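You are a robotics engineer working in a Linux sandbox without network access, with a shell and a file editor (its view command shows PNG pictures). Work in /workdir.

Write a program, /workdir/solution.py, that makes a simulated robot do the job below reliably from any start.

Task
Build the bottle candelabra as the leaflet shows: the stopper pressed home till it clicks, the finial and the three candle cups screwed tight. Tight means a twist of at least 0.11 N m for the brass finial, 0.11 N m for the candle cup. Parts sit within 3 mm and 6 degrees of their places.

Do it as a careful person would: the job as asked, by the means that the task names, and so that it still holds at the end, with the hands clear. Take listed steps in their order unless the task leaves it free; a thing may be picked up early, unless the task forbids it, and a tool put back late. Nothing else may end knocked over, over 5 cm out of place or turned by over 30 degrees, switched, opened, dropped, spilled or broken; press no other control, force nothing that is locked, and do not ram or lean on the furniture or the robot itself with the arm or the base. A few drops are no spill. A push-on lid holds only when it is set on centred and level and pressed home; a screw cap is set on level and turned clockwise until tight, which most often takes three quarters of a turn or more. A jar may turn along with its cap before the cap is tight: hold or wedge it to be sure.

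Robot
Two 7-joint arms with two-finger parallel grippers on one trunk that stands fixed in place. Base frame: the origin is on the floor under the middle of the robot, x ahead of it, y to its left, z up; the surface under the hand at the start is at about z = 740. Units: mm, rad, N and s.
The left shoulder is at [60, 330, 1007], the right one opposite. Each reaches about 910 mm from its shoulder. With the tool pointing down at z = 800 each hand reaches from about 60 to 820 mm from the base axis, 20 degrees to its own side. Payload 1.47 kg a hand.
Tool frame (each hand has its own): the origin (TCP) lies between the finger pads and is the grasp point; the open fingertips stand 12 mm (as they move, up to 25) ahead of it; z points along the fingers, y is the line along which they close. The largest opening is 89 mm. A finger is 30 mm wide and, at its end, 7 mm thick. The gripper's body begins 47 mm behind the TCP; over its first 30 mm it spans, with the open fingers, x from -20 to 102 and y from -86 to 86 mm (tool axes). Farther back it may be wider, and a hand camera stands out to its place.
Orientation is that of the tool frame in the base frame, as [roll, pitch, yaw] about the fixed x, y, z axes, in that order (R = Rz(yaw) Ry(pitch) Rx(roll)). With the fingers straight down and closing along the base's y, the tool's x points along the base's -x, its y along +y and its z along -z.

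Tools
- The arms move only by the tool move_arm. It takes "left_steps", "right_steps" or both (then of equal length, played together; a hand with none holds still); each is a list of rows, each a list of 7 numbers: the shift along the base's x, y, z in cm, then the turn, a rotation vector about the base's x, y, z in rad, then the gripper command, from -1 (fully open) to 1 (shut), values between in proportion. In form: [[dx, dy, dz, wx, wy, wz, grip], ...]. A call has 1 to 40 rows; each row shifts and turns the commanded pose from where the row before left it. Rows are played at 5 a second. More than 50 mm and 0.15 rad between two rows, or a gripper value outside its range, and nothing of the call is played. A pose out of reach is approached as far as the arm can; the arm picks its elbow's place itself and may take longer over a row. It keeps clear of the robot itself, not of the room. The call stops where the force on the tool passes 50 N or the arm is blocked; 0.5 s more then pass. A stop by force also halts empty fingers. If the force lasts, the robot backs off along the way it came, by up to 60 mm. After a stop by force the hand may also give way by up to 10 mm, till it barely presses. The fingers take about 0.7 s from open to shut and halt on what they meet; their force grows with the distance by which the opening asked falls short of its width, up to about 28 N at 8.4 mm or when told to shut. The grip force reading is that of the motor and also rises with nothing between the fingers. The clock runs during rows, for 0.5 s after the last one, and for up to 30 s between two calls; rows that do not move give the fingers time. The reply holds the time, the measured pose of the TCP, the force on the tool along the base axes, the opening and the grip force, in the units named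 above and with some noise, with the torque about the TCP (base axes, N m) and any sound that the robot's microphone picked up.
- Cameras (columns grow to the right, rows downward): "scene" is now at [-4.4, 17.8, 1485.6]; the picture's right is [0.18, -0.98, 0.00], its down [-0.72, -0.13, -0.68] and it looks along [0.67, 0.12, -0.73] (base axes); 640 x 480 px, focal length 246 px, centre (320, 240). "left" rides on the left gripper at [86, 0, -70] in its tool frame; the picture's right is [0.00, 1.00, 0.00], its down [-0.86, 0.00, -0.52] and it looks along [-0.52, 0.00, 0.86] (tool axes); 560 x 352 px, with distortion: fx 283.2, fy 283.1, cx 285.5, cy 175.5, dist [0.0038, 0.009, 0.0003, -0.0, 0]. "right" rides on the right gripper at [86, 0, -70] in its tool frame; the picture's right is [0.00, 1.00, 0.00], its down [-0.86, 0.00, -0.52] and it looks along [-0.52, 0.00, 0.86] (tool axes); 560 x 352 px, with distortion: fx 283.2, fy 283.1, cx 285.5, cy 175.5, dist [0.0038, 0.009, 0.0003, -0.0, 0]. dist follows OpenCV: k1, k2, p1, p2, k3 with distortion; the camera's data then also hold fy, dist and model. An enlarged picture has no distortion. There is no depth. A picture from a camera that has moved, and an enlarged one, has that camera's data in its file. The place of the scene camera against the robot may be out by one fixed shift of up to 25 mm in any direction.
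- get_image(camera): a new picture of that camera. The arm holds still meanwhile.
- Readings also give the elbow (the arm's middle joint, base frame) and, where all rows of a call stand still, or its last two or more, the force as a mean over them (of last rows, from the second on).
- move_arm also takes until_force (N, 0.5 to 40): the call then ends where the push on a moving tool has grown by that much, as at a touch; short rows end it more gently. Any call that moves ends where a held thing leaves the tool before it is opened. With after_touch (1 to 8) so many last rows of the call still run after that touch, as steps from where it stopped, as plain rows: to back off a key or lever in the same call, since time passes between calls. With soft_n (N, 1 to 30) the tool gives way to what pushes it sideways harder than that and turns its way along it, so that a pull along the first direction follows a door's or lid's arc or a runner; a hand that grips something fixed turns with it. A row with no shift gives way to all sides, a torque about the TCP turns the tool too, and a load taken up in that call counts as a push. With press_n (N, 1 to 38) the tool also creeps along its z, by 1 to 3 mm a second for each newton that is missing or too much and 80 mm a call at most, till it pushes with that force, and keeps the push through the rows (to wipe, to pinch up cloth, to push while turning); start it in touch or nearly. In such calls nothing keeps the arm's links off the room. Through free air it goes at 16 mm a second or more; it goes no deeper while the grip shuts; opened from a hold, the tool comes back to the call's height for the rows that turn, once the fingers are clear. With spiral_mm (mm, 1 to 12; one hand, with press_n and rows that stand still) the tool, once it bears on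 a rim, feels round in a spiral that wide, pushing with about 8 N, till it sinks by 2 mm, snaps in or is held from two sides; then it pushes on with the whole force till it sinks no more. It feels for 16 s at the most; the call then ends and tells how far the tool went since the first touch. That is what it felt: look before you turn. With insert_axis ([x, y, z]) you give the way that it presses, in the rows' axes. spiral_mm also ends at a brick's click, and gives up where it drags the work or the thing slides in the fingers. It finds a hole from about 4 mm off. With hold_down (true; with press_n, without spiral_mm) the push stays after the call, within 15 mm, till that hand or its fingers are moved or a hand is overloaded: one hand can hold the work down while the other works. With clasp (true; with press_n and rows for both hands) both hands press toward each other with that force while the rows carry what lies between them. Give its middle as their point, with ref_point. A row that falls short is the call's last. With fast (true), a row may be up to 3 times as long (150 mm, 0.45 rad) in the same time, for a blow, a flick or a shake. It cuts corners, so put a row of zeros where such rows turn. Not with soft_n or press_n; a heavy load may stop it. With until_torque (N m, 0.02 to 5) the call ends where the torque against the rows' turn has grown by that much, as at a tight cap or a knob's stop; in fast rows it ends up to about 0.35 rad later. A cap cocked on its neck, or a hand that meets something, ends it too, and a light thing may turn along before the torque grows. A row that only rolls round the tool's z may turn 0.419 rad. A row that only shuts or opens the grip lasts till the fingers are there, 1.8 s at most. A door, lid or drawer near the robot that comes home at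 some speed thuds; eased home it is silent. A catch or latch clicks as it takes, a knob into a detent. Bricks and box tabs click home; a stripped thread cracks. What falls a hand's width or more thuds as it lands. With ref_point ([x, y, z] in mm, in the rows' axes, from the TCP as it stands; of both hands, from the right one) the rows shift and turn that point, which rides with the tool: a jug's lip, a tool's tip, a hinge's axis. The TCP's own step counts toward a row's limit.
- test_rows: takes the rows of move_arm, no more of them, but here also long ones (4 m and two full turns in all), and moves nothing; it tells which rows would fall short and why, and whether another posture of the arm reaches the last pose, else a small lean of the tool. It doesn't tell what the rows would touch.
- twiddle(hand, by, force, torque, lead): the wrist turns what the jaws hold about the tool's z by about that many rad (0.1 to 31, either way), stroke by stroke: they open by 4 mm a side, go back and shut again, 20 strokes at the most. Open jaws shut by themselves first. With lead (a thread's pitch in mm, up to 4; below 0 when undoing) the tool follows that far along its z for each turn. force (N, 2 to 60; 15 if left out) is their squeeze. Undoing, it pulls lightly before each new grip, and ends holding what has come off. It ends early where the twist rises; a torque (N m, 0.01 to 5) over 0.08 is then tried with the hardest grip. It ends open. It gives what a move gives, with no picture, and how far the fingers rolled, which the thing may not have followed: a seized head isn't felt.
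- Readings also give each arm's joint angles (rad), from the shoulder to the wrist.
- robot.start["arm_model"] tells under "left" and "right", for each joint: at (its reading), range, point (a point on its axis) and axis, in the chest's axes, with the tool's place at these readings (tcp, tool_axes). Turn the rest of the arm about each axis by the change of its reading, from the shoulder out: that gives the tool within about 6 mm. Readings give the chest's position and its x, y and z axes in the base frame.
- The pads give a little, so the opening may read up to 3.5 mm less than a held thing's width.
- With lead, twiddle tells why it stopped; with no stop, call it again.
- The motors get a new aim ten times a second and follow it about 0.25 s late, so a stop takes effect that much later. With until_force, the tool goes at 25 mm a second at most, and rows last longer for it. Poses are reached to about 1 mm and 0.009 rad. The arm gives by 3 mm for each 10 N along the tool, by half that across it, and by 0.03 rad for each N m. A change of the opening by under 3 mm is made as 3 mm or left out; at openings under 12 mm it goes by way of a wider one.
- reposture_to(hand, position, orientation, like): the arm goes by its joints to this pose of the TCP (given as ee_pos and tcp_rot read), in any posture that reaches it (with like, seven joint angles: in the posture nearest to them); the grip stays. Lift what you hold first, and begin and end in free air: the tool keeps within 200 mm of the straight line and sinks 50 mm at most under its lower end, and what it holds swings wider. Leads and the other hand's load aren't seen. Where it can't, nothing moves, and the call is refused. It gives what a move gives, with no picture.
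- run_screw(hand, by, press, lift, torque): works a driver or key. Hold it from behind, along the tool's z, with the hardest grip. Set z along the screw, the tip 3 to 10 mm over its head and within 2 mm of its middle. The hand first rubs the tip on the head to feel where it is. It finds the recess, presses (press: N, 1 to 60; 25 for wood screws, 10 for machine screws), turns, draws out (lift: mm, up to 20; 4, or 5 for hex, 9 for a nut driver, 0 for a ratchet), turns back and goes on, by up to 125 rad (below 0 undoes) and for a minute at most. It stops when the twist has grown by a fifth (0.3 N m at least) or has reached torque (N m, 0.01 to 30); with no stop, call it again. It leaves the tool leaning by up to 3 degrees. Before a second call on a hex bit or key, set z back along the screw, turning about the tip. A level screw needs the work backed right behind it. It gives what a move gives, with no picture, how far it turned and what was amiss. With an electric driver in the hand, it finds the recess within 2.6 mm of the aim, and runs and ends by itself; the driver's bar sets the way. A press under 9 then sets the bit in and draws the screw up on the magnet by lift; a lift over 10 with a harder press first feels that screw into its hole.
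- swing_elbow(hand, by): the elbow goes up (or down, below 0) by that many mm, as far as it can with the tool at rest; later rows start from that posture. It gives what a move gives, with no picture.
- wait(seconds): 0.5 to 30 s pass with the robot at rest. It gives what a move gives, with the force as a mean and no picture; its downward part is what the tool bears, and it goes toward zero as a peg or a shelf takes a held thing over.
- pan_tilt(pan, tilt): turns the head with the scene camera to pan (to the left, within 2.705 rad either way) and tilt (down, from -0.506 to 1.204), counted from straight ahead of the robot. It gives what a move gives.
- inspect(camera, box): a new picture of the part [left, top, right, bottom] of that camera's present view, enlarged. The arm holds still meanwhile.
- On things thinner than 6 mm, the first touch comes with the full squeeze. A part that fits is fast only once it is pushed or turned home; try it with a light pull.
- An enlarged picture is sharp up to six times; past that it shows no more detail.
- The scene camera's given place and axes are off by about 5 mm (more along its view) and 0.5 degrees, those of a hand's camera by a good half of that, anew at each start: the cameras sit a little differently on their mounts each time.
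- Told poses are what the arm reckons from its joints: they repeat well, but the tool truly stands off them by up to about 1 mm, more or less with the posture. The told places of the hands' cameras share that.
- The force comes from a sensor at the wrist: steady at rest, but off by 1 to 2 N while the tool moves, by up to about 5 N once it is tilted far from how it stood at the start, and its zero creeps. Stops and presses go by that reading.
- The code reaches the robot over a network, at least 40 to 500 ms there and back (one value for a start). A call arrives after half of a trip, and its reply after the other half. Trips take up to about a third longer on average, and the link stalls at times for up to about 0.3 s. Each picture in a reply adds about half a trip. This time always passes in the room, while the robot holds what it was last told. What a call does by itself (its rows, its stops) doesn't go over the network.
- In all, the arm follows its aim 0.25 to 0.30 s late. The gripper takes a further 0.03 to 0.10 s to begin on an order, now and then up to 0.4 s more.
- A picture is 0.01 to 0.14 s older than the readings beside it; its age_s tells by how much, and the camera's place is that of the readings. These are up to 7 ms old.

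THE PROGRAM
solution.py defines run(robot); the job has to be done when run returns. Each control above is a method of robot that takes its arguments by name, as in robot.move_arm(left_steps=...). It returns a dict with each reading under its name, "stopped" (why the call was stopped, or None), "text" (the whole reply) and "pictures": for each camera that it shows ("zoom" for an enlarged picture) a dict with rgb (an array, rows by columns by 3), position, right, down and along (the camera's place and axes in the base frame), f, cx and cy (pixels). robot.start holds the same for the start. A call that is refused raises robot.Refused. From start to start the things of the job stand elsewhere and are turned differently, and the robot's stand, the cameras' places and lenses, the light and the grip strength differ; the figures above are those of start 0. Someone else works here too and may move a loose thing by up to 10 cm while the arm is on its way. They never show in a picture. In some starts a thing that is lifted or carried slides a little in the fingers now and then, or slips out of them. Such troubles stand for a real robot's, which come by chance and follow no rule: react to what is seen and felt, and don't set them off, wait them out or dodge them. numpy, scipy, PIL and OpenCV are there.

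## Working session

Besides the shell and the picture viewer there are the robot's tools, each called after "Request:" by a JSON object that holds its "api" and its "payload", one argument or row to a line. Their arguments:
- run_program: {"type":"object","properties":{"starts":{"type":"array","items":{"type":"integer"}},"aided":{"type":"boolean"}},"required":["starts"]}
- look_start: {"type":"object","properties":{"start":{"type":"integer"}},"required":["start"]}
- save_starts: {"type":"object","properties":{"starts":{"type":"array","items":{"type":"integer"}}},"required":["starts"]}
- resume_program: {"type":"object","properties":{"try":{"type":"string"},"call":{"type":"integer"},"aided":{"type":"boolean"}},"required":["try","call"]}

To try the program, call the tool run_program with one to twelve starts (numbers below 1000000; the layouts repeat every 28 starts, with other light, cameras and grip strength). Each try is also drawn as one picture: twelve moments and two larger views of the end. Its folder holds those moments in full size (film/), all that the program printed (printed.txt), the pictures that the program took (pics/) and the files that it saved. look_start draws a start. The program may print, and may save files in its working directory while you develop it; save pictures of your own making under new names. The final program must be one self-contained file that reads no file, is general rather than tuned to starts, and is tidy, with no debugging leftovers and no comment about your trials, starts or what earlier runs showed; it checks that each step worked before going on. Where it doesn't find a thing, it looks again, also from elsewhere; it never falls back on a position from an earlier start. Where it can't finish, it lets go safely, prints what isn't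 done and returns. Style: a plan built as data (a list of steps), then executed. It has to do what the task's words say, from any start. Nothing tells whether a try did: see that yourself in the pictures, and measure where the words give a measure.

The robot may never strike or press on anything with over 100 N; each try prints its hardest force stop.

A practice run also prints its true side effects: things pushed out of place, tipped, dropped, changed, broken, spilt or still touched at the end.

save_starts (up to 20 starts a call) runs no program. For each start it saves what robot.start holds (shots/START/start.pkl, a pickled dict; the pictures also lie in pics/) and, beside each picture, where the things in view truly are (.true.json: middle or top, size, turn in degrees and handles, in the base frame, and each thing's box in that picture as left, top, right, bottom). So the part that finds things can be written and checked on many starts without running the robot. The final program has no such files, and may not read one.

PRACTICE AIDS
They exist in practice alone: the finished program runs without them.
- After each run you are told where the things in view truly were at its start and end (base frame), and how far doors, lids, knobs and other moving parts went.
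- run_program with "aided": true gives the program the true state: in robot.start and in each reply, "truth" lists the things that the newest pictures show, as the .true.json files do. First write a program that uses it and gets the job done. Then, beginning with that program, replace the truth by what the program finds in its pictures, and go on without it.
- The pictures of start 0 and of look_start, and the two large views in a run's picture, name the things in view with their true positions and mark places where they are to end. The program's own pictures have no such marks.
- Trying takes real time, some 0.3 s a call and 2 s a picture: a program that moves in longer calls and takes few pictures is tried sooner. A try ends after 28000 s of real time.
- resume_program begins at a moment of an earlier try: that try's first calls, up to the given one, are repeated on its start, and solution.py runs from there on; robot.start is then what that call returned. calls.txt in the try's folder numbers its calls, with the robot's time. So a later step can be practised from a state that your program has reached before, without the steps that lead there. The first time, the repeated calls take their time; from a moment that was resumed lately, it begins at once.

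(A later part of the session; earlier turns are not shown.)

```bash
cd /workdir && for s in 1 9 10; do echo "--- $s"; sed -n '1,/== 9/p' runs/024_start$s/log.txt | grep -E "^   L|MISHAP|tighten|thread_c" | cut -c1-190; done; sed -n '/== 9/,$p' runs/024_start10/log.txt | cut -c1-200 | sed -n '20,60p'
```

```text
--- 1
   L1 pick_up BOTTLE m=0.38 FAIL p=[709.8 212.1 748.7] d=[-6.5 -1.0 -0.2] lean=1.6 yaw=-0.0 tool=[-4.3 5.6 206.5] | true [710 210] z[749 899] yaw 0.0 tilt 0
   MISHAP the bottle is not where it was seen
   L2 pick_up BOTTLE m=0.90 p=[709.0 210.2 748.7] d=[-0.2 0.6 0.2] lean=0.3 yaw=-0.0 tool=[0.6 1.1 205.2] | true [710 210] z[749 899] yaw 0.0 tilt 0
   L3 pick_up BOTTLE m=0.92 p=[708.9 210.4 748.8] d=[-0.1 0.2 0.2] lean=0.4 yaw=-0.0 tool=[0.2 1.2 156.4] | true [710 210] z[749 899] yaw 0.0 tilt 0
   L4 line_up BOTTLE m=0.85 p=[668.6 96.8 795.9] d=[-0.3 -0.5 0.1] lean=0.3 yaw=-42.0 tool=[-0.0 0.8 156.4] | true [669 97] z[796 947] yaw -42.0 tilt 0
   L5 line_up FOOT m=0.98 p=[684.3 70.5 747.8] d=[-0.6 1.0 -0.8] lean=0.2 yaw=-0.0 tool=[30.5 0.7 204.6] | true [685 70] z[749 784] yaw -90.0 tilt 0
   L6 set_on BOTTLE m=0.84 p=[684.8 70.6 758.7] d=[0.0 -0.0 -0.4] lean=0.2 yaw=-42.0 tool=[0.1 0.8 156.7] | true [686 70] z[759 909] yaw -42.0 tilt 0
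   L7 pick_up STOPPER m=0.94 p=[574.7 205.5 750.8] d=[-5.7 -4.2 -0.5] lean=0.2 yaw=-0.2 tool=[3.9 5.4 99.7] | true [575 205] z[751 807] yaw 0.0 tilt 0
   L8 pick_up STOPPER m=0.90 p=[574.7 205.1 750.6] d=[0.0 -0.3 -0.3] lean=0.2 yaw=-0.2 tool=[0.6 0.4 49.2] | true [575 205] z[751 807] yaw 0.0 tilt 0
   L9 line_up STOPPER m=0.95 p=[667.9 98.5 921.0] d=[0.2 0.1 0.1] lean=0.6 yaw=20.1 tool=[0.8 0.2 49.3] | true [668 98] z[921 978] yaw 20.0 tilt 0
   L10 line_up BOTTLE m=0.78 p=[684.8 70.7 758.8] d=[0.4 0.2 -0.2] lean=0.2 yaw=-0.0 tool=[33.6 -0.5 211.4] | true [686 70] z[759 909] yaw -42.0 tilt 0
   L11 set_on STOPPER m=0.94 p=[685.2 70.5 887.7] d=[0.3 0.0 -0.3] lean=0.3 yaw=20.2 tool=[0.7 0.3 49.6] | true [685 70] z[888 944] yaw 20.0 tilt 0
   L12 press_home STOPPER m=0.96 p=[685.6 70.5 888.2] d=[1.3 0.0 -0.3] lean=0.2 yaw=0.0 tool=[0.3 -1.4 67.5] | true [685 70] z[888 944] yaw 20.0 tilt 0
   L13 pick_up BRACKET m=0.95 p=[644.4 315.6 755.9] d=[0.2 1.2 -0.3] lean=0.3 yaw=0.2 tool=[32.0 -0.5 73.4] | true [645 315] z[756 794] yaw -90.0 tilt 0
   L14 pick_up BRACKET m=0.88 p=[644.5 315.9 755.9] d=[0.1 0.3 0.0] lean=0.3 yaw=0.2 tool=[34.0 -0.5 22.4] | true [645 315] z[756 794] yaw -90.0 tilt 0
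   L15 line_up BRACKET m=0.81 p=[667.8 97.3 954.7] d=[-0.3 -0.3 0.3] lean=0.5 yaw=0.3 tool=[34.1 -0.2 22.3] | true [668 97] z[954 993] yaw -90.0 tilt 0
   L16 line_up STOPPER m=0.90 p=[685.4 69.9 886.6] d=[1.1 -0.5 -0.4] lean=0.2 yaw=0.0 tool=[65.7 -2.2 90.8] | true [686 70] z[887 943] yaw 21.0 tilt 0
   L17 set_on BRACKET m=0.86 p=[685.6 70.2 920.2] d=[-0.1 0.0 -0.2] lean=0.3 yaw=0.1 tool=[34.1 -0.2 22.5] | true [686 69] z[920 958] yaw -90.0 tilt 0
   L18 pick_up FINIAL m=0.92 p=[569.8 134.9 748.8] d=[-4.7 -3.4 -0.0] lean=0.3 yaw=0.0 tool=[-5.0 0.4 78.6] | true [570 135] z[749 781] yaw 0.0 tilt 0
   L19 pick_up FINIAL m=0.93 p=[570.1 135.1 748.5] d=[0.3 0.2 -0.3] lean=0.5 yaw=0.1 tool=[0.9 0.3 29.8] | true [570 135] z[749 781] yaw 0.0 tilt 0
   L20 steady BOTTLE m=0.85 p=[686.6 71.5 760.0] d=[2.2 1.0 1.0] lean=0.7 yaw=0.0 tool=[-52.8 -2.6 145.9] | true [686 70] z[759 909] yaw -42.0 tilt 0
   L21 line_up FINIAL m=0.91 p=[667.8 98.8 955.2] d=[0.3 0.3 0.0] lean=0.2 yaw=-92.0 tool=[0.8 -0.0 29.8] | true [668 99] z[956 988] yaw -93.0 tilt 1
   L22 line_up STOPPER m=0.96 p=[685.7 70.5 886.8] d=[1.4 0.0 -0.2] lean=0.2 yaw=-0.0 tool=[35.0 -1.1 97.9] | true [686 70] z[887 943] yaw 21.0 tilt 0
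#118 [210] thread_catches l1 p=[685.8 71.1 971.6] e=[0.3 -0.1 0.3] az=-59.6 t=-0.6 F=[0.0 0.0 -1.3] T=[-0.03 0.00 0.00] w=21.1   | true [686 70] z[942 975] yaw -93.0 tilt 0
#119 [211] thread_catches l1 p=[685.8 71.1 971.6] e=[0.3 -0.1 1.3] az=-59.6 t=-0.5 F=[-0.1 -0.1 1.4] T=[0.00 0.03 -0.01] w=21.1   | true [686 70] z[942 974] yaw -93.0 tilt 0
#120 [215] thread_catches l16 p=[686.5 70.5 971.5] e=[-0.2 -0.3 1.5] az=-177.9 t=-0.4 F=[-1.2 -0.3 2.8] T=[-0.01 -0.08 0.02] w=21.1   | true [686 70] z[942 974] yaw 148.0 tilt 0
#121 [216] thread_catches l2 p=[687.3 70.5 971.7] e=[0.6 -0.3 -2.3] az=-177.7 t=-0.2 F=[-0.7 -0.1 -5.0] T=[-0.04 -0.02 -0.02] w=21.1   | true [686 71] z[943 975] yaw 148.0 tilt 0
#122 [217] thread_catches l1 p=[687.3 70.4 971.2] e=[0.6 -0.4 -0.3] az=-177.7 t=-0.3 F=[-1.0 0.2 -4.0] T=[-0.01 0.00 -0.02] w=21.1   | true [686 70] z[942 974] yaw 148.0 tilt 0
   L23 set_on FINIAL m=0.94 p=[685.8 70.6 941.5] d=[-0.9 0.2 0.1] lean=0.8 yaw=149.4 tool=[1.9 -0.1 30.9] | true [686 70] z[942 974] yaw 148.0 tilt 0
   L24 screw_tight FINIAL m=0.96 p=[685.8 70.6 941.8] d=[1.5 0.1 -1.0] lean=0.7 yaw=-0.0 tool=[1.9 -0.1 30.6] | true [686 70] z[942 974] yaw 148.0 tilt 0
#145 [347] tighten l1 p=[685.8 70.7 965.5] e=[-0.0 0.1 0.3] az=113.9 t=0.1 F=[0.2 0.3 0.4] T=[-0.01 0.00 0.13] w=21.4  
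#146 [348] tighten l1 p=[685.8 70.7 965.5] e=[-0.0 0.1 0.3] az=110.0 t=0.1 F=[-0.5 0.3 0.5] T=[-0.01 0.02 0.16] w=21.4  
#147 [348] tighten l1 p=[685.9 70.7 965.5] e=[0.1 0.1 0.3] az=105.8 t=0.1 F=[0.2 0.0 0.0] T=[-0.02 -0.01 0.19] w=21.4  
#148 [349] tighten l1 p=[685.9 70.7 965.5] e=[0.1 0.1 0.4] az=102.1 t=0.1 F=[1.0 -0.7 0.0] T=[-0.01 0.01 0.26] w=21.4  
#149 [350] tighten l1 p=[685.9 70.7 965.4] e=[0.1 0.1 0.3] az=101.5 t=0.1 F=[0.1 0.0 0.0] T=[0.01 0.01 0.01] w=33.5  
   L25 look_over BRACKET m=0.87 p=[685.7 69.7 920.1] d=[-0.0 -0.6 -0.7] lean=0.4 yaw=-0.1 tool=[-59.3 -0.3 169.3] | true [686 70] z[920 958] yaw -90.0 tilt 0
--- 9
   L1 pick_up BOTTLE m=0.83 p=[709.7 210.4 748.6] d=[-0.0 0.0 0.2] lean=0.1 yaw=-0.0 tool=[0.8 0.3 205.8] | true [710 210] z[749 899] yaw 0.0 tilt 0
   L2 pick_up BOTTLE m=0.90 p=[709.6 210.3 748.9] d=[-0.1 -0.2 0.4] lean=0.2 yaw=-0.0 tool=[0.1 0.1 157.1] | true [710 210] z[749 899] yaw 0.0 tilt 0
   L3 line_up BOTTLE m=0.80 p=[669.5 96.1 796.6] d=[0.1 -0.1 0.2] lean=0.2 yaw=-12.1 tool=[0.2 0.1 156.9] | true [670 96] z[796 947] yaw -12.0 tilt 0
   L4 line_up FOOT m=0.97 p=[684.6 70.2 748.1] d=[-1.5 1.4 -0.5] lean=0.0 yaw=-0.0 tool=[29.9 0.1 205.6] | true [685 70] z[749 784] yaw -90.0 tilt 0
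   L5 set_on BOTTLE m=0.78 p=[684.5 70.1 758.8] d=[0.2 0.1 -0.2] lean=0.1 yaw=-11.5 tool=[0.1 0.0 157.1] | true [684 70] z[759 909] yaw -12.0 tilt 0
   L6 pick_up STOPPER m=0.91 p=[575.2 205.3 750.7] d=[-0.4 0.8 2.2] lean=0.2 yaw=0.0 tool=[-2.0 -0.1 97.5] | true [575 205] z[751 807] yaw 0.0 tilt 0
   L7 pick_up STOPPER m=0.93 p=[575.1 205.2 750.8] d=[-0.1 -0.1 0.1] lean=0.0 yaw=0.0 tool=[0.7 0.4 49.1] | true [575 205] z[751 807] yaw 0.0 tilt 0
   L8 line_up STOPPER m=0.95 p=[668.0 97.8 921.0] d=[0.1 -0.0 0.1] lean=0.2 yaw=6.2 tool=[0.8 0.2 49.1] | true [668 98] z[921 977] yaw 6.0 tilt 0
   L9 line_up BOTTLE m=0.79 p=[684.6 69.9 759.2] d=[0.0 -0.2 0.2] lean=0.1 yaw=-0.0 tool=[33.6 0.7 210.8] | true [684 70] z[759 909] yaw -12.0 tilt 0
   L10 set_on STOPPER m=0.95 p=[684.5 70.2 888.2] d=[0.0 0.1 -2.8] lean=0.2 yaw=5.7 tool=[0.9 -0.1 49.6] | true [684 70] z[888 944] yaw 5.0 tilt 0
   L11 press_home STOPPER m=0.93 p=[684.9 70.0 888.1] d=[0.2 -0.1 -0.4] lean=0.1 yaw=0.0 tool=[0.6 -0.1 67.0] | true [684 70] z[888 944] yaw 5.0 tilt 0
   L12 pick_up BRACKET m=0.94 p=[644.6 315.5 756.0] d=[-0.7 0.9 -0.6] lean=0.1 yaw=-0.1 tool=[32.9 -0.6 72.0] | true [645 315] z[756 794] yaw -90.0 tilt 0
   L13 pick_up BRACKET m=0.88 p=[645.0 315.8 756.1] d=[0.3 0.3 0.1] lean=0.2 yaw=-0.1 tool=[34.5 0.1 22.2] | true [645 315] z[756 794] yaw -90.0 tilt 0
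   L14 line_up BRACKET m=0.78 p=[668.7 97.8 954.6] d=[-0.2 -0.1 0.1] lean=0.4 yaw=0.2 tool=[34.4 -0.0 22.3] | true [669 97] z[954 992] yaw -90.0 tilt 0
   L15 line_up STOPPER m=0.88 p=[685.0 69.5 887.3] d=[0.4 -0.7 0.3] lean=0.2 yaw=-0.0 tool=[67.7 0.0 89.3] | true [685 69] z[887 943] yaw 5.0 tilt 0
   L16 set_on BRACKET m=0.83 p=[684.9 69.9 920.6] d=[0.0 0.0 -0.0] lean=0.3 yaw=0.1 tool=[34.4 -0.0 22.3] | true [685 69] z[920 958] yaw -90.0 tilt 0
   L17 pick_up FINIAL m=0.93 p=[570.3 134.8 748.7] d=[0.6 -0.5 0.2] lean=0.6 yaw=0.0 tool=[0.5 -0.3 77.9] | true [570 135] z[749 781] yaw 0.0 tilt 0
   L18 pick_up FINIAL m=0.91 p=[570.6 134.6 748.9] d=[0.3 -0.2 0.2] lean=0.7 yaw=-0.0 tool=[0.1 0.1 28.8] | true [570 135] z[749 781] yaw 0.0 tilt 0
   L19 steady BOTTLE m=0.81 p=[684.1 70.0 757.2] d=[-0.5 -0.2 -1.8] lean=0.8 yaw=-0.0 tool=[-57.4 0.6 144.7] | true [685 69] z[759 909] yaw -12.0 tilt 0
   L20 line_up FINIAL m=0.86 p=[668.2 97.9 954.4] d=[-0.2 0.2 -0.4] lean=0.3 yaw=-1.7 tool=[-0.1 0.0 29.2] | true [668 98] z[955 987] yaw -2.0 tilt 1
   L21 line_up STOPPER m=0.91 p=[685.1 69.7 887.0] d=[0.4 -0.5 -0.0] lean=0.5 yaw=0.0 tool=[34.0 -0.2 95.9] | true [685 70] z[887 943] yaw 5.0 tilt 0
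#105 [177] thread_catches l1 p=[685.1 69.6 971.4] e=[-0.0 -0.2 0.5] az=-59.7 t=-0.9 F=[0.7 -0.7 0.2] T=[-0.13 0.10 -0.01] w=22.0   | true [685 70] z[942 975] yaw -1.0 tilt 0
#106 [178] thread_catches l1 p=[685.1 69.5 971.4] e=[-0.0 -0.3 1.5] az=-59.7 t=-0.9 F=[1.0 -0.5 2.4] T=[-0.12 0.12 -0.01] w=22.0   | true [685 70] z[942 975] yaw -1.0 tilt 0
#107 [182] thread_catches l16 p=[684.6 69.9 970.9] e=[0.1 0.1 1.3] az=-177.7 t=-0.8 F=[0.5 -0.3 3.3] T=[-0.03 0.06 0.01] w=22.0   | true [685 70] z[942 974] yaw -119.0 tilt 0
#108 [183] thread_catches l2 p=[684.5 69.9 970.9] e=[-0.0 0.1 -2.7] az=-177.6 t=-0.7 F=[0.5 0.0 -2.4] T=[-0.08 -0.01 -0.02] w=22.0   | true [685 70] z[942 974] yaw -119.0 tilt 0
#109 [184] thread_catches l1 p=[684.7 69.6 970.9] e=[0.2 -0.2 -0.2] az=-177.5 t=-0.8 F=[0.2 -0.1 -1.0] T=[-0.07 0.05 -0.02] w=22.0   | true [685 70] z[942 974] yaw -119.0 tilt 0
   L22 set_on FINIAL m=0.91 p=[684.9 69.3 941.9] d=[-0.3 -0.3 0.1] lean=0.9 yaw=-119.5 tool=[0.2 -0.2 29.2] | true [685 69] z[942 974] yaw -119.0 tilt 0
   L23 screw_tight FINIAL m=0.94 p=[684.9 69.3 942.0] d=[0.2 -0.8 -0.8] lean=0.7 yaw=0.0 tool=[0.3 -0.2 29.1] | true [685 69] z[942 974] yaw -119.0 tilt 0
#129 [312] tighten l1 p=[685.0 69.6 965.2] e=[0.1 0.3 -0.2] az=113.7 t=-0.1 F=[0.4 0.7 0.7] T=[-0.06 0.03 0.08] w=21.6  
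#130 [313] tighten l1 p=[685.0 69.4 965.2] e=[0.1 0.1 -0.2] az=109.3 t=-0.1 F=[0.2 0.3 0.4] T=[-0.03 0.01 -0.01] w=21.1  
#131 [314] tighten l1 p=[685.0 69.5 965.2] e=[0.1 0.2 -0.2] az=105.7 t=-0.1 F=[0.8 0.3 0.0] T=[-0.05 0.05 0.13] w=20.9  
#132 [314] tighten l1 p=[685.0 69.6 965.2] e=[0.1 0.3 -0.2] az=101.8 t=-0.1 F=[0.3 0.4 0.4] T=[-0.05 0.07 0.16] w=20.9  
#133 [315] tighten l1 p=[685.0 69.6 965.2] e=[0.1 0.3 -0.2] az=97.7 t=-0.1 F=[0.3 0.6 0.4] T=[-0.07 0.03 0.19] w=20.9  
#134 [316] tighten l1 p=[685.0 69.6 965.2] e=[0.1 0.3 -0.2] az=93.8 t=-0.1 F=[0.4 0.2 0.5] T=[-0.02 0.04 0.23] w=21.1  
#135 [317] tighten l1 p=[685.0 69.5 965.2] e=[0.1 0.2 -0.2] az=93.3 t=-0.1 F=[0.1 0.4 0.7] T=[-0.04 0.01 0.00] w=33.2  
   L24 look_over BRACKET m=0.85 p=[684.9 69.5 920.2] d=[-0.1 -0.3 -0.6] lean=0.1 yaw=-0.2 tool=[-58.2 0.8 170.2] | true [685 69] z[920 958] yaw -90.0 tilt 0
--- 10
   L1 pick_up BOTTLE m=0.78 p=[708.7 210.4 749.0] d=[-0.3 -0.2 0.4] lean=0.2 yaw=0.0 tool=[-1.5 0.7 206.3] | true [710 210] z[749 899] yaw 0.0 tilt 0
   L2 pick_up BOTTLE m=0.87 p=[708.5 210.9 748.7] d=[-0.3 0.5 -0.3] lean=0.3 yaw=0.0 tool=[-0.2 -0.3 156.3] | true [710 210] z[749 899] yaw 0.0 tilt 0
   L3 line_up BOTTLE m=0.76 p=[668.5 99.0 795.5] d=[0.1 -0.3 0.0] lean=0.4 yaw=-12.0 tool=[-0.0 -0.4 156.5] | true [669 99] z[795 946] yaw -12.0 tilt 1
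   L4 line_up FOOT m=0.96 p=[683.8 70.6 747.7] d=[-0.4 -0.2 -0.9] lean=0.1 yaw=-0.0 tool=[32.1 1.0 204.3] | true [685 70] z[749 784] yaw -90.0 tilt 0
   L5 set_on BOTTLE m=0.76 p=[683.8 70.0 758.8] d=[0.4 -0.1 -0.0] lean=0.1 yaw=-12.5 tool=[0.4 -0.5 155.7] | true [685 70] z[759 909] yaw -13.0 tilt 0
   L6 pick_up STOPPER m=0.90 p=[573.9 205.8 750.9] d=[-0.2 0.4 0.0] lean=0.3 yaw=-0.0 tool=[0.1 -0.6 98.8] | true [575 205] z[751 807] yaw 0.0 tilt 0
   L7 pick_up STOPPER m=0.94 p=[574.0 206.3 750.6] d=[0.0 0.4 -0.3] lean=0.3 yaw=-0.1 tool=[-0.7 0.4 48.9] | true [575 205] z[751 807] yaw 0.0 tilt 0
   L8 line_up STOPPER m=0.92 p=[668.2 97.5 920.6] d=[0.2 -0.1 0.0] lean=0.2 yaw=5.8 tool=[-0.8 0.0 49.1] | true [669 98] z[921 977] yaw 6.0 tilt 0
   L9 line_up BOTTLE m=0.72 FAIL p=[683.2 69.8 759.1] d=[-0.6 -0.8 0.1] lean=0.1 yaw=-0.0 tool=[28.5 1.5 211.0] | true [685 70] z[759 909] yaw -13.0 tilt 0
   L10 line_up STOPPER m=0.94 p=[658.4 88.9 921.1] d=[0.2 -0.1 0.0] lean=0.2 yaw=5.8 tool=[-0.8 -0.0 49.1] | true [659 88] z[921 978] yaw 6.0 tilt 0
   L11 line_up BOTTLE m=0.73 p=[683.2 70.6 759.1] d=[-0.6 0.0 0.1] lean=0.1 yaw=-0.0 tool=[25.4 -11.8 211.5] | true [685 70] z[759 909] yaw -13.0 tilt 0
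   L12 set_on STOPPER m=0.92 p=[683.8 69.9 888.2] d=[0.3 -0.6 -0.1] lean=0.2 yaw=5.4 tool=[-0.1 -0.1 49.3] | true [685 70] z[888 944] yaw 5.0 tilt 0
   L13 press_home STOPPER m=0.93 p=[684.0 69.7 888.3] d=[0.2 -0.9 -0.2] lean=0.1 yaw=0.0 tool=[1.1 0.3 66.2] | true [685 70] z[888 944] yaw 5.0 tilt 0
   L14 pick_up BRACKET m=0.92 p=[643.7 316.2 755.9] d=[-0.1 1.0 -0.6] lean=0.1 yaw=0.2 tool=[33.1 -0.1 72.6] | true [645 315] z[756 794] yaw -90.0 tilt 0
   L15 pick_up BRACKET m=0.85 p=[643.6 316.5 756.0] d=[-0.1 0.3 0.0] lean=0.3 yaw=0.3 tool=[33.9 -0.4 23.3] | true [645 315] z[756 794] yaw -90.0 tilt 0
   L16 line_up BRACKET m=0.84 p=[666.8 97.7 955.7] d=[-0.5 -0.4 0.4] lean=0.5 yaw=-0.2 tool=[34.1 -0.1 22.9] | true [668 97] z[954 993] yaw -90.0 tilt 0
   L17 line_up STOPPER m=0.82 p=[684.4 70.0 887.2] d=[0.6 -0.6 0.2] lean=0.1 yaw=-0.0 tool=[67.0 -2.0 91.4] | true [685 69] z[887 943] yaw 5.0 tilt 0
   L18 set_on BRACKET m=0.89 p=[684.7 70.3 920.2] d=[-0.2 0.1 -1.2] lean=0.2 yaw=0.3 tool=[34.0 0.1 24.2] | true [686 70] z[920 958] yaw -90.0 tilt 0
   L19 pick_up FINIAL m=0.94 p=[569.5 135.8 748.6] d=[0.5 0.6 -0.2] lean=0.5 yaw=0.0 tool=[-0.0 -1.0 78.8] | true [570 135] z[749 781] yaw 0.0 tilt 0
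   L20 pick_up FINIAL m=0.89 p=[569.6 135.4 748.7] d=[0.1 -0.4 0.1] lean=0.6 yaw=0.0 tool=[-0.1 -0.3 28.1] | true [570 135] z[749 781] yaw 0.0 tilt 0
   L21 steady BOTTLE m=0.92 p=[685.3 69.2 758.1] d=[1.5 -1.3 -0.9] lean=0.5 yaw=0.0 tool=[-54.6 1.8 145.7] | true [685 69] z[759 909] yaw -13.0 tilt 0
   L22 line_up FINIAL m=0.85 p=[666.9 97.9 953.8] d=[-0.5 0.1 -0.3] lean=0.5 yaw=-1.8 tool=[-0.2 0.1 28.4] | true [668 98] z[954 987] yaw -2.0 tilt 1
   L23 line_up STOPPER m=0.86 p=[684.7 69.4 887.0] d=[0.8 -1.1 -0.0] lean=0.5 yaw=0.0 tool=[34.5 -0.9 94.7] | true [685 69] z[887 943] yaw 5.0 tilt 0
#110 [182] thread_catches l1 p=[685.1 69.6 970.7] e=[0.3 0.2 0.5] az=-59.5 t=-0.5 F=[0.2 0.1 -0.9] T=[-0.10 0.03 0.00] w=22.0   | true [685 71] z[943 975] yaw -1.0 tilt 0
#111 [183] thread_catches l1 p=[685.0 69.5 970.7] e=[0.2 0.1 1.5] az=-59.5 t=-0.5 F=[0.1 0.1 1.4] T=[-0.08 0.03 0.00] w=22.0   | true [685 70] z[943 975] yaw -1.0 tilt 0
#112 [187] thread_catches l16 p=[684.0 70.3 970.1] e=[-0.1 0.5 1.2] az=-177.3 t=-0.6 F=[1.3 -0.7 2.4] T=[-0.26 0.03 0.01] w=22.0   | true [685 71] z[942 974] yaw -119.0 tilt 0
#113 [188] thread_catches l2 p=[684.1 69.9 970.2] e=[-0.0 0.1 -2.7] az=-177.2 t=-0.5 F=[0.8 0.3 -4.8] T=[-0.22 0.01 -0.01] w=22.0   | true [685 71] z[942 974] yaw -119.0 tilt 0
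#114 [189] thread_catches l1 p=[684.2 70.2 970.2] e=[0.1 0.4 -0.2] az=-177.2 t=-0.5 F=[-0.1 -0.5 -3.0] T=[-0.23 0.00 -0.02] w=22.0   | true [685 71] z[942 974] yaw -119.0 tilt 0
   L24 set_on FINIAL m=0.89 p=[684.3 68.9 941.7] d=[-0.4 -1.2 -0.0] lean=1.1 yaw=-119.4 tool=[0.4 -0.9 28.6] | true [685 70] z[942 974] yaw -119.0 tilt 0
   L25 screw_tight FINIAL m=0.88 p=[684.3 68.9 941.9] d=[0.4 -1.6 -0.9] lean=0.9 yaw=0.0 tool=[0.5 -0.9 28.4] | true [685 70] z[942 974] yaw -119.0 tilt 0
#137 [325] tighten l1 p=[684.4 69.4 965.3] e=[0.1 0.5 0.0] az=114.0 t=0.0 F=[-0.3 0.7 -0.3] T=[-0.10 -0.02 0.13] w=22.0  
#138 [326] tighten l1 p=[684.5 69.3 965.4] e=[0.2 0.4 0.1] az=109.6 t=0.0 F=[0.3 0.9 -0.4] T=[-0.14 0.07 0.08] w=21.7  
#139 [327] tighten l1 p=[684.5 69.1 965.5] e=[0.2 0.2 0.2] az=105.6 t=0.1 F=[0.3 0.6 -0.1] T=[-0.09 0.05 0.01] w=21.3  
#140 [328] tighten l1 p=[684.6 69.1 965.5] e=[0.3 0.2 0.3] az=101.9 t=0.1 F=[-0.3 0.9 -0.2] T=[-0.16 0.02 0.18] w=20.6  
#141 [329] tighten l1 p=[684.6 69.2 965.6] e=[0.3 0.3 0.4] az=98.1 t=0.1 F=[-1.3 0.7 0.1] T=[-0.16 0.00 0.13] w=20.6  
#142 [330] tighten l1 p=[685.1 69.3 965.5] e=[0.8 0.4 0.3] az=94.0 t=0.1 F=[2.3 -0.2 -0.4] T=[-0.06 0.24 0.19] w=21.3  
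#143 [331] tighten l1 p=[685.1 69.5 965.4] e=[0.8 0.6 0.2] az=90.2 t=0.2 F=[1.0 0.1 -0.4] T=[-0.09 0.25 0.24] w=21.3  
#144 [332] tighten l1 p=[685.1 69.6 966.1] e=[0.8 0.7 0.9] az=89.6 t=0.2 F=[0.6 0.9 -0.3] T=[-0.13 0.10 0.00] w=33.6  
   L26 look_over BRACKET m=0.82 p=[684.9 70.5 920.2] d=[0.1 0.2 -0.6] lean=0.3 yaw=-0.2 tool=[-59.3 0.5 170.8] | true [686 69] z[920 958] yaw -90.0 tilt 0
      CANDLE m=0.92 p=[722.9 -145.0 748.4] lean=0 yaw=0 | true [725 -145] z[749 819] yaw 0.0 tilt 0
      CANDLE m=0.92 p=[722.7 -209.6 748.5] lean=0 yaw=-0 | true [725 -210] z[749 819] yaw 0.0 tilt 0
      CANDLE m=0.92 p=[722.8 -80.2 748.4] lean=0 yaw=-0 | true [725 -80] z[749 819] yaw 0.0 tilt 0
#166 [414] travel l7 p=[420.6 440.4 1040.1] e=[0.6 0.4 0.1] az=0.1 t=42.1 F=[0.6 1.1 -0.1] T=[-0.12 0.08 -0.09] w=88.9  
#167 [417] travel r8 p=[570.7 -145.9 827.8] e=[-0.8 0.1 -0.7] az=50.0 t=41.9 F=[-0.2 0.3 -0.8] T=[0.02 -0.10 -0.03] w=71.8  
   L28 pick_up PAN m=0.99 p=[574.6 -142.8 748.6] d=[0.4 -0.0 -0.1] lean=0.2 yaw=0.0 tool=[-49.2 0.6 62.2] | true [575 -143] z[749 760] yaw 0.0 tilt 0
#169 [418] settle r1 p=[571.8 -145.7 828.1] e=[-0.1 0.3 -0.3] az=50.0 t=41.9 F=[-0.1 0.2 -0.6] T=[0.02 -0.08 -0.03] w=71.8  
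#170 [421] descend r10 p=[571.4 -145.7 778.4] e=[-0.5 0.3 0.0] az=49.9 t=42.2 F=[-0.2 0.1 -0.7] T=[0.04 -0.09 -0.01] w=71.8  
   L29 pick_up PAN m=0.99 p=[574.5 -142.9 748.3] d=[-0.1 -0.1 -0.3] lean=0.1 yaw=0.0 tool=[-17.1 0.6 25.1] | true [575 -143] z[749 760] yaw 0.0 tilt 0
#172 [423] pick_up r1 p=[571.4 -145.9 778.7] e=[-0.5 0.1 0.3] az=49.9 t=42.2 F=[-0.2 0.0 -0.7] T=[0.05 -0.11 -0.02] w=46.9  
#173 [428] travel r18 p=[725.1 52.7 1000.0] e=[-0.2 0.1 -0.2] az=30.0 t=42.0 F=[-0.8 0.1 -1.6] T=[0.06 -0.23 -0.03] w=46.9   | true [729 54] z[971 982] yaw -20.0 tilt 0
   L30 line_up PAN m=0.95 p=[728.7 54.9 969.8] d=[-0.2 0.4 0.2] lean=0.4 yaw=-19.9 tool=[-17.1 -0.0 25.3] | true [729 54] z[971 982] yaw -20.0 tilt 0
   L31 line_up STUD m=0.08 FAIL p=[753.0 68.9 920.8] d=[-4.0 -1.3 -0.0] lean=0.4 yaw=-0.1 tool=[-29.0 -0.1 80.5] | true [687 18] z[690 881] yaw -58.0 tilt 86
#176 [430] travel r2 p=[733.9 42.1 1000.8] e=[-0.7 -0.2 0.6] az=29.9 t=42.0 F=[-0.6 0.2 -1.5] T=[0.05 -0.22 -0.04] w=46.9   | true [738 44] z[971 983] yaw -20.0 tilt 0
   L32 line_up PAN m=0.94 p=[737.5 44.2 970.5] d=[-0.2 0.4 0.1] lean=0.3 yaw=-19.9 tool=[-17.1 -0.0 25.3] | true [738 44] z[971 983] yaw -20.0 tilt 0
   L33 line_up STUD m=0.17 FAIL p=[753.1 65.7 920.8] d=[-3.9 -4.5 -0.0] lean=0.4 yaw=-0.2 tool=[-32.4 -10.9 78.5] | true [687 18] z[690 881] yaw -58.0 tilt 86
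#179 [432] travel r2 p=[721.0 66.1 1000.8] e=[-0.2 0.3 0.6] az=30.0 t=41.9 F=[-0.7 0.2 -1.6] T=[0.05 -0.23 -0.05] w=46.9   | true [725 68] z[971 983] yaw -20.0 tilt 0
   L34 line_up PAN m=0.94 p=[724.6 68.2 970.6] d=[-0.2 0.4 0.2] lean=0.4 yaw=-19.9 tool=[-17.1 -0.0 25.3] | true [725 68] z[971 983] yaw -20.0 tilt 0
   L35 line_up STUD m=0.00 FAIL p=[752.6 70.5 920.8] d=[-4.3 0.3 -0.0] lean=0.2 yaw=-0.2 tool=[-31.4 12.1 79.4] | true [687 18] z[690 881] yaw -58.0 tilt 86
#182 [435] travel r2 p=[724.6 52.5 1000.5] e=[-0.7 -0.1 0.3] az=29.9 t=41.9 F=[-0.8 0.1 -1.4] T=[0.06 -0.23 -0.04] w=46.9   | true [729 54] z[971 982] yaw -20.0 tilt 0
   L36 line_up PAN m=0.94 p=[728.2 54.6 970.2] d=[-0.2 0.4 0.1] lean=0.4 yaw=-20.0 tool=[-17.1 -0.0 25.3] | true [729 54] z[971 982] yaw -20.0 tilt 0
   L37 line_up STUD m=0.07 FAIL p=[752.0 71.8 920.8] d=[-5.0 1.6 -0.0] lean=0.2 yaw=-0.2 tool=[-28.4 -3.1 81.6] | true [687 18] z[690 881] yaw -58.0 tilt 86
#185 [437] travel r2 p=[734.5 42.1 1000.4] e=[-0.1 -0.2 0.2] az=29.9 t=41.9 F=[-0.9 -0.2 -1.7] T=[0.08 -0.25 -0.03] w=46.9   | true [738 44] z[971 982] yaw -20.0 tilt 0
   L38 line_up PAN m=0.94 p=[738.1 44.2 970.1] d=[-0.2 0.4 0.1] lean=0.4 yaw=-20.0 tool=[-17.1 -0.0 25.3] | true [738 44] z[971 983] yaw -20.0 tilt 0
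   L39 line_up STUD m=0.17 FAIL p=[753.2 68.4 920.8] d=[-3.8 -1.8 -0.0] lean=0.3 yaw=-0.2 tool=[-31.3 -13.5 78.9] | true [687 18] z[690 881] yaw -58.0 tilt 86
#188 [440] travel r2 p=[720.6 65.7 1000.2] e=[-0.6 -0.1 -0.0] az=30.0 t=41.9 F=[-0.8 0.3 -1.5] T=[0.05 -0.24 -0.05] w=46.9   | true [725 68] z[971 982] yaw -20.0 tilt 0
   L40 line_up PAN m=0.95 p=[724.2 67.8 970.0] d=[-0.2 0.4 0.2] lean=0.5 yaw=-19.9 tool=[-17.1 -0.0 25.3] | true [725 67] z[971 982] yaw -20.0 tilt 0
   L41 line_up STUD m=0.01 FAIL p=[752.1 71.8 920.8] d=[-4.9 1.5 -0.0] lean=0.3 yaw=-0.2 tool=[-30.5 10.6 79.4] | true [687 18] z[690 881] yaw -58.0 tilt 86
#191 [442] travel r2 p=[725.3 52.1 1000.5] e=[0.0 -0.5 0.3] az=29.9 t=41.9 F=[-0.7 0.0 -1.4] T=[0.05 -0.21 -0.04] w=46.9   | true [729 54] z[971 982] yaw -20.0 tilt 0
   L42 line_up PAN m=0.94 p=[728.9 54.2 970.2] d=[-0.2 0.4 0.2] lean=0.4 yaw=-20.0 tool=[-17.1 -0.0 25.3] | true [729 54] z[971 982] yaw -20.0 tilt 0
   L43 line_up STUD m=0.06 FAIL p=[752.8 68.2 920.8] d=[-4.1 -2.0 -0.0] lean=0.4 yaw=-0.2 tool=[-29.5 -0.3 80.7] | true [687 18] z[690 881] yaw -58.0 tilt 86
#194 [444] travel r2 p=[734.6 42.3 1001.0] e=[-0.0 -0.0 0.8] az=30.0 t=42.0 F=[-0.7 0.0 -1.4] T=[0.06 -0.21 -0.02] w=46.9   | true [739 44] z[971 983] yaw -20.0 tilt 0
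   L44 line_up PAN m=0.94 p=[738.2 44.4 970.7] d=[-0.2 0.4 0.1] lean=0.3 yaw=-19.9 tool=[-17.1 -0.0 25.3] | true [739 44] z[971 983] yaw -20.0 tilt 0
   L45 line_up STUD m=0.17 FAIL p=[753.6 68.7 920.8] d=[-3.3 -1.6 -0.0] lean=0.6 yaw=-0.2 tool=[-31.7 -13.2 79.5] | true [687 18] z[690 881] yaw -58.0 tilt 86
   MISHAP the pan does not go onto its place
#197 [447] recover r1 p=[734.5 42.3 1001.0] e=[-0.1 -0.0 0.8] az=30.0 t=42.0 F=[-0.6 0.0 -1.3] T=[0.07 -0.20 -0.01] w=70.7  heard: thud 
#198 [450] travel r14 p=[419.6 -340.3 1040.5] e=[-0.4 -0.3 0.5] az=0.2 t=42.3 F=[-1.2 0.4 -1.9] T=[-0.04 -0.35 -0.02] w=70.7  
#199 [453] travel l7 p=[485.4 230.1 1030.5] e=[0.4 0.1 0.5] az=0.1 t=41.9 F=[0.6 1.1 0.0] T=[-0.12 0.09 -0.09] w=88.9  
#200 [456] travel r8 p=[484.8 -129.3 1029.7] e=[-0.2 0.7 -0.3] az=0.0 t=42.2 F=[-1.4 0.5 -1.9] T=[-0.05 -0.38 -0.03] w=88.9  
#205 [486] travel l6 p=[619.6 360.5 1029.7] e=[-0.4 0.5 -0.3] az=-25.2 t=49.8 F=[0.4 0.6 -0.1] T=[-0.06 0.07 -0.07] w=88.9  
#206 [488] travel r6 p=[620.0 -240.6 1030.8] e=[0.0 -0.6 0.8] az=24.9 t=50.1 F=[-0.8 0.2 -1.3] T=[0.05 -0.25 -0.06] w=88.9  
```

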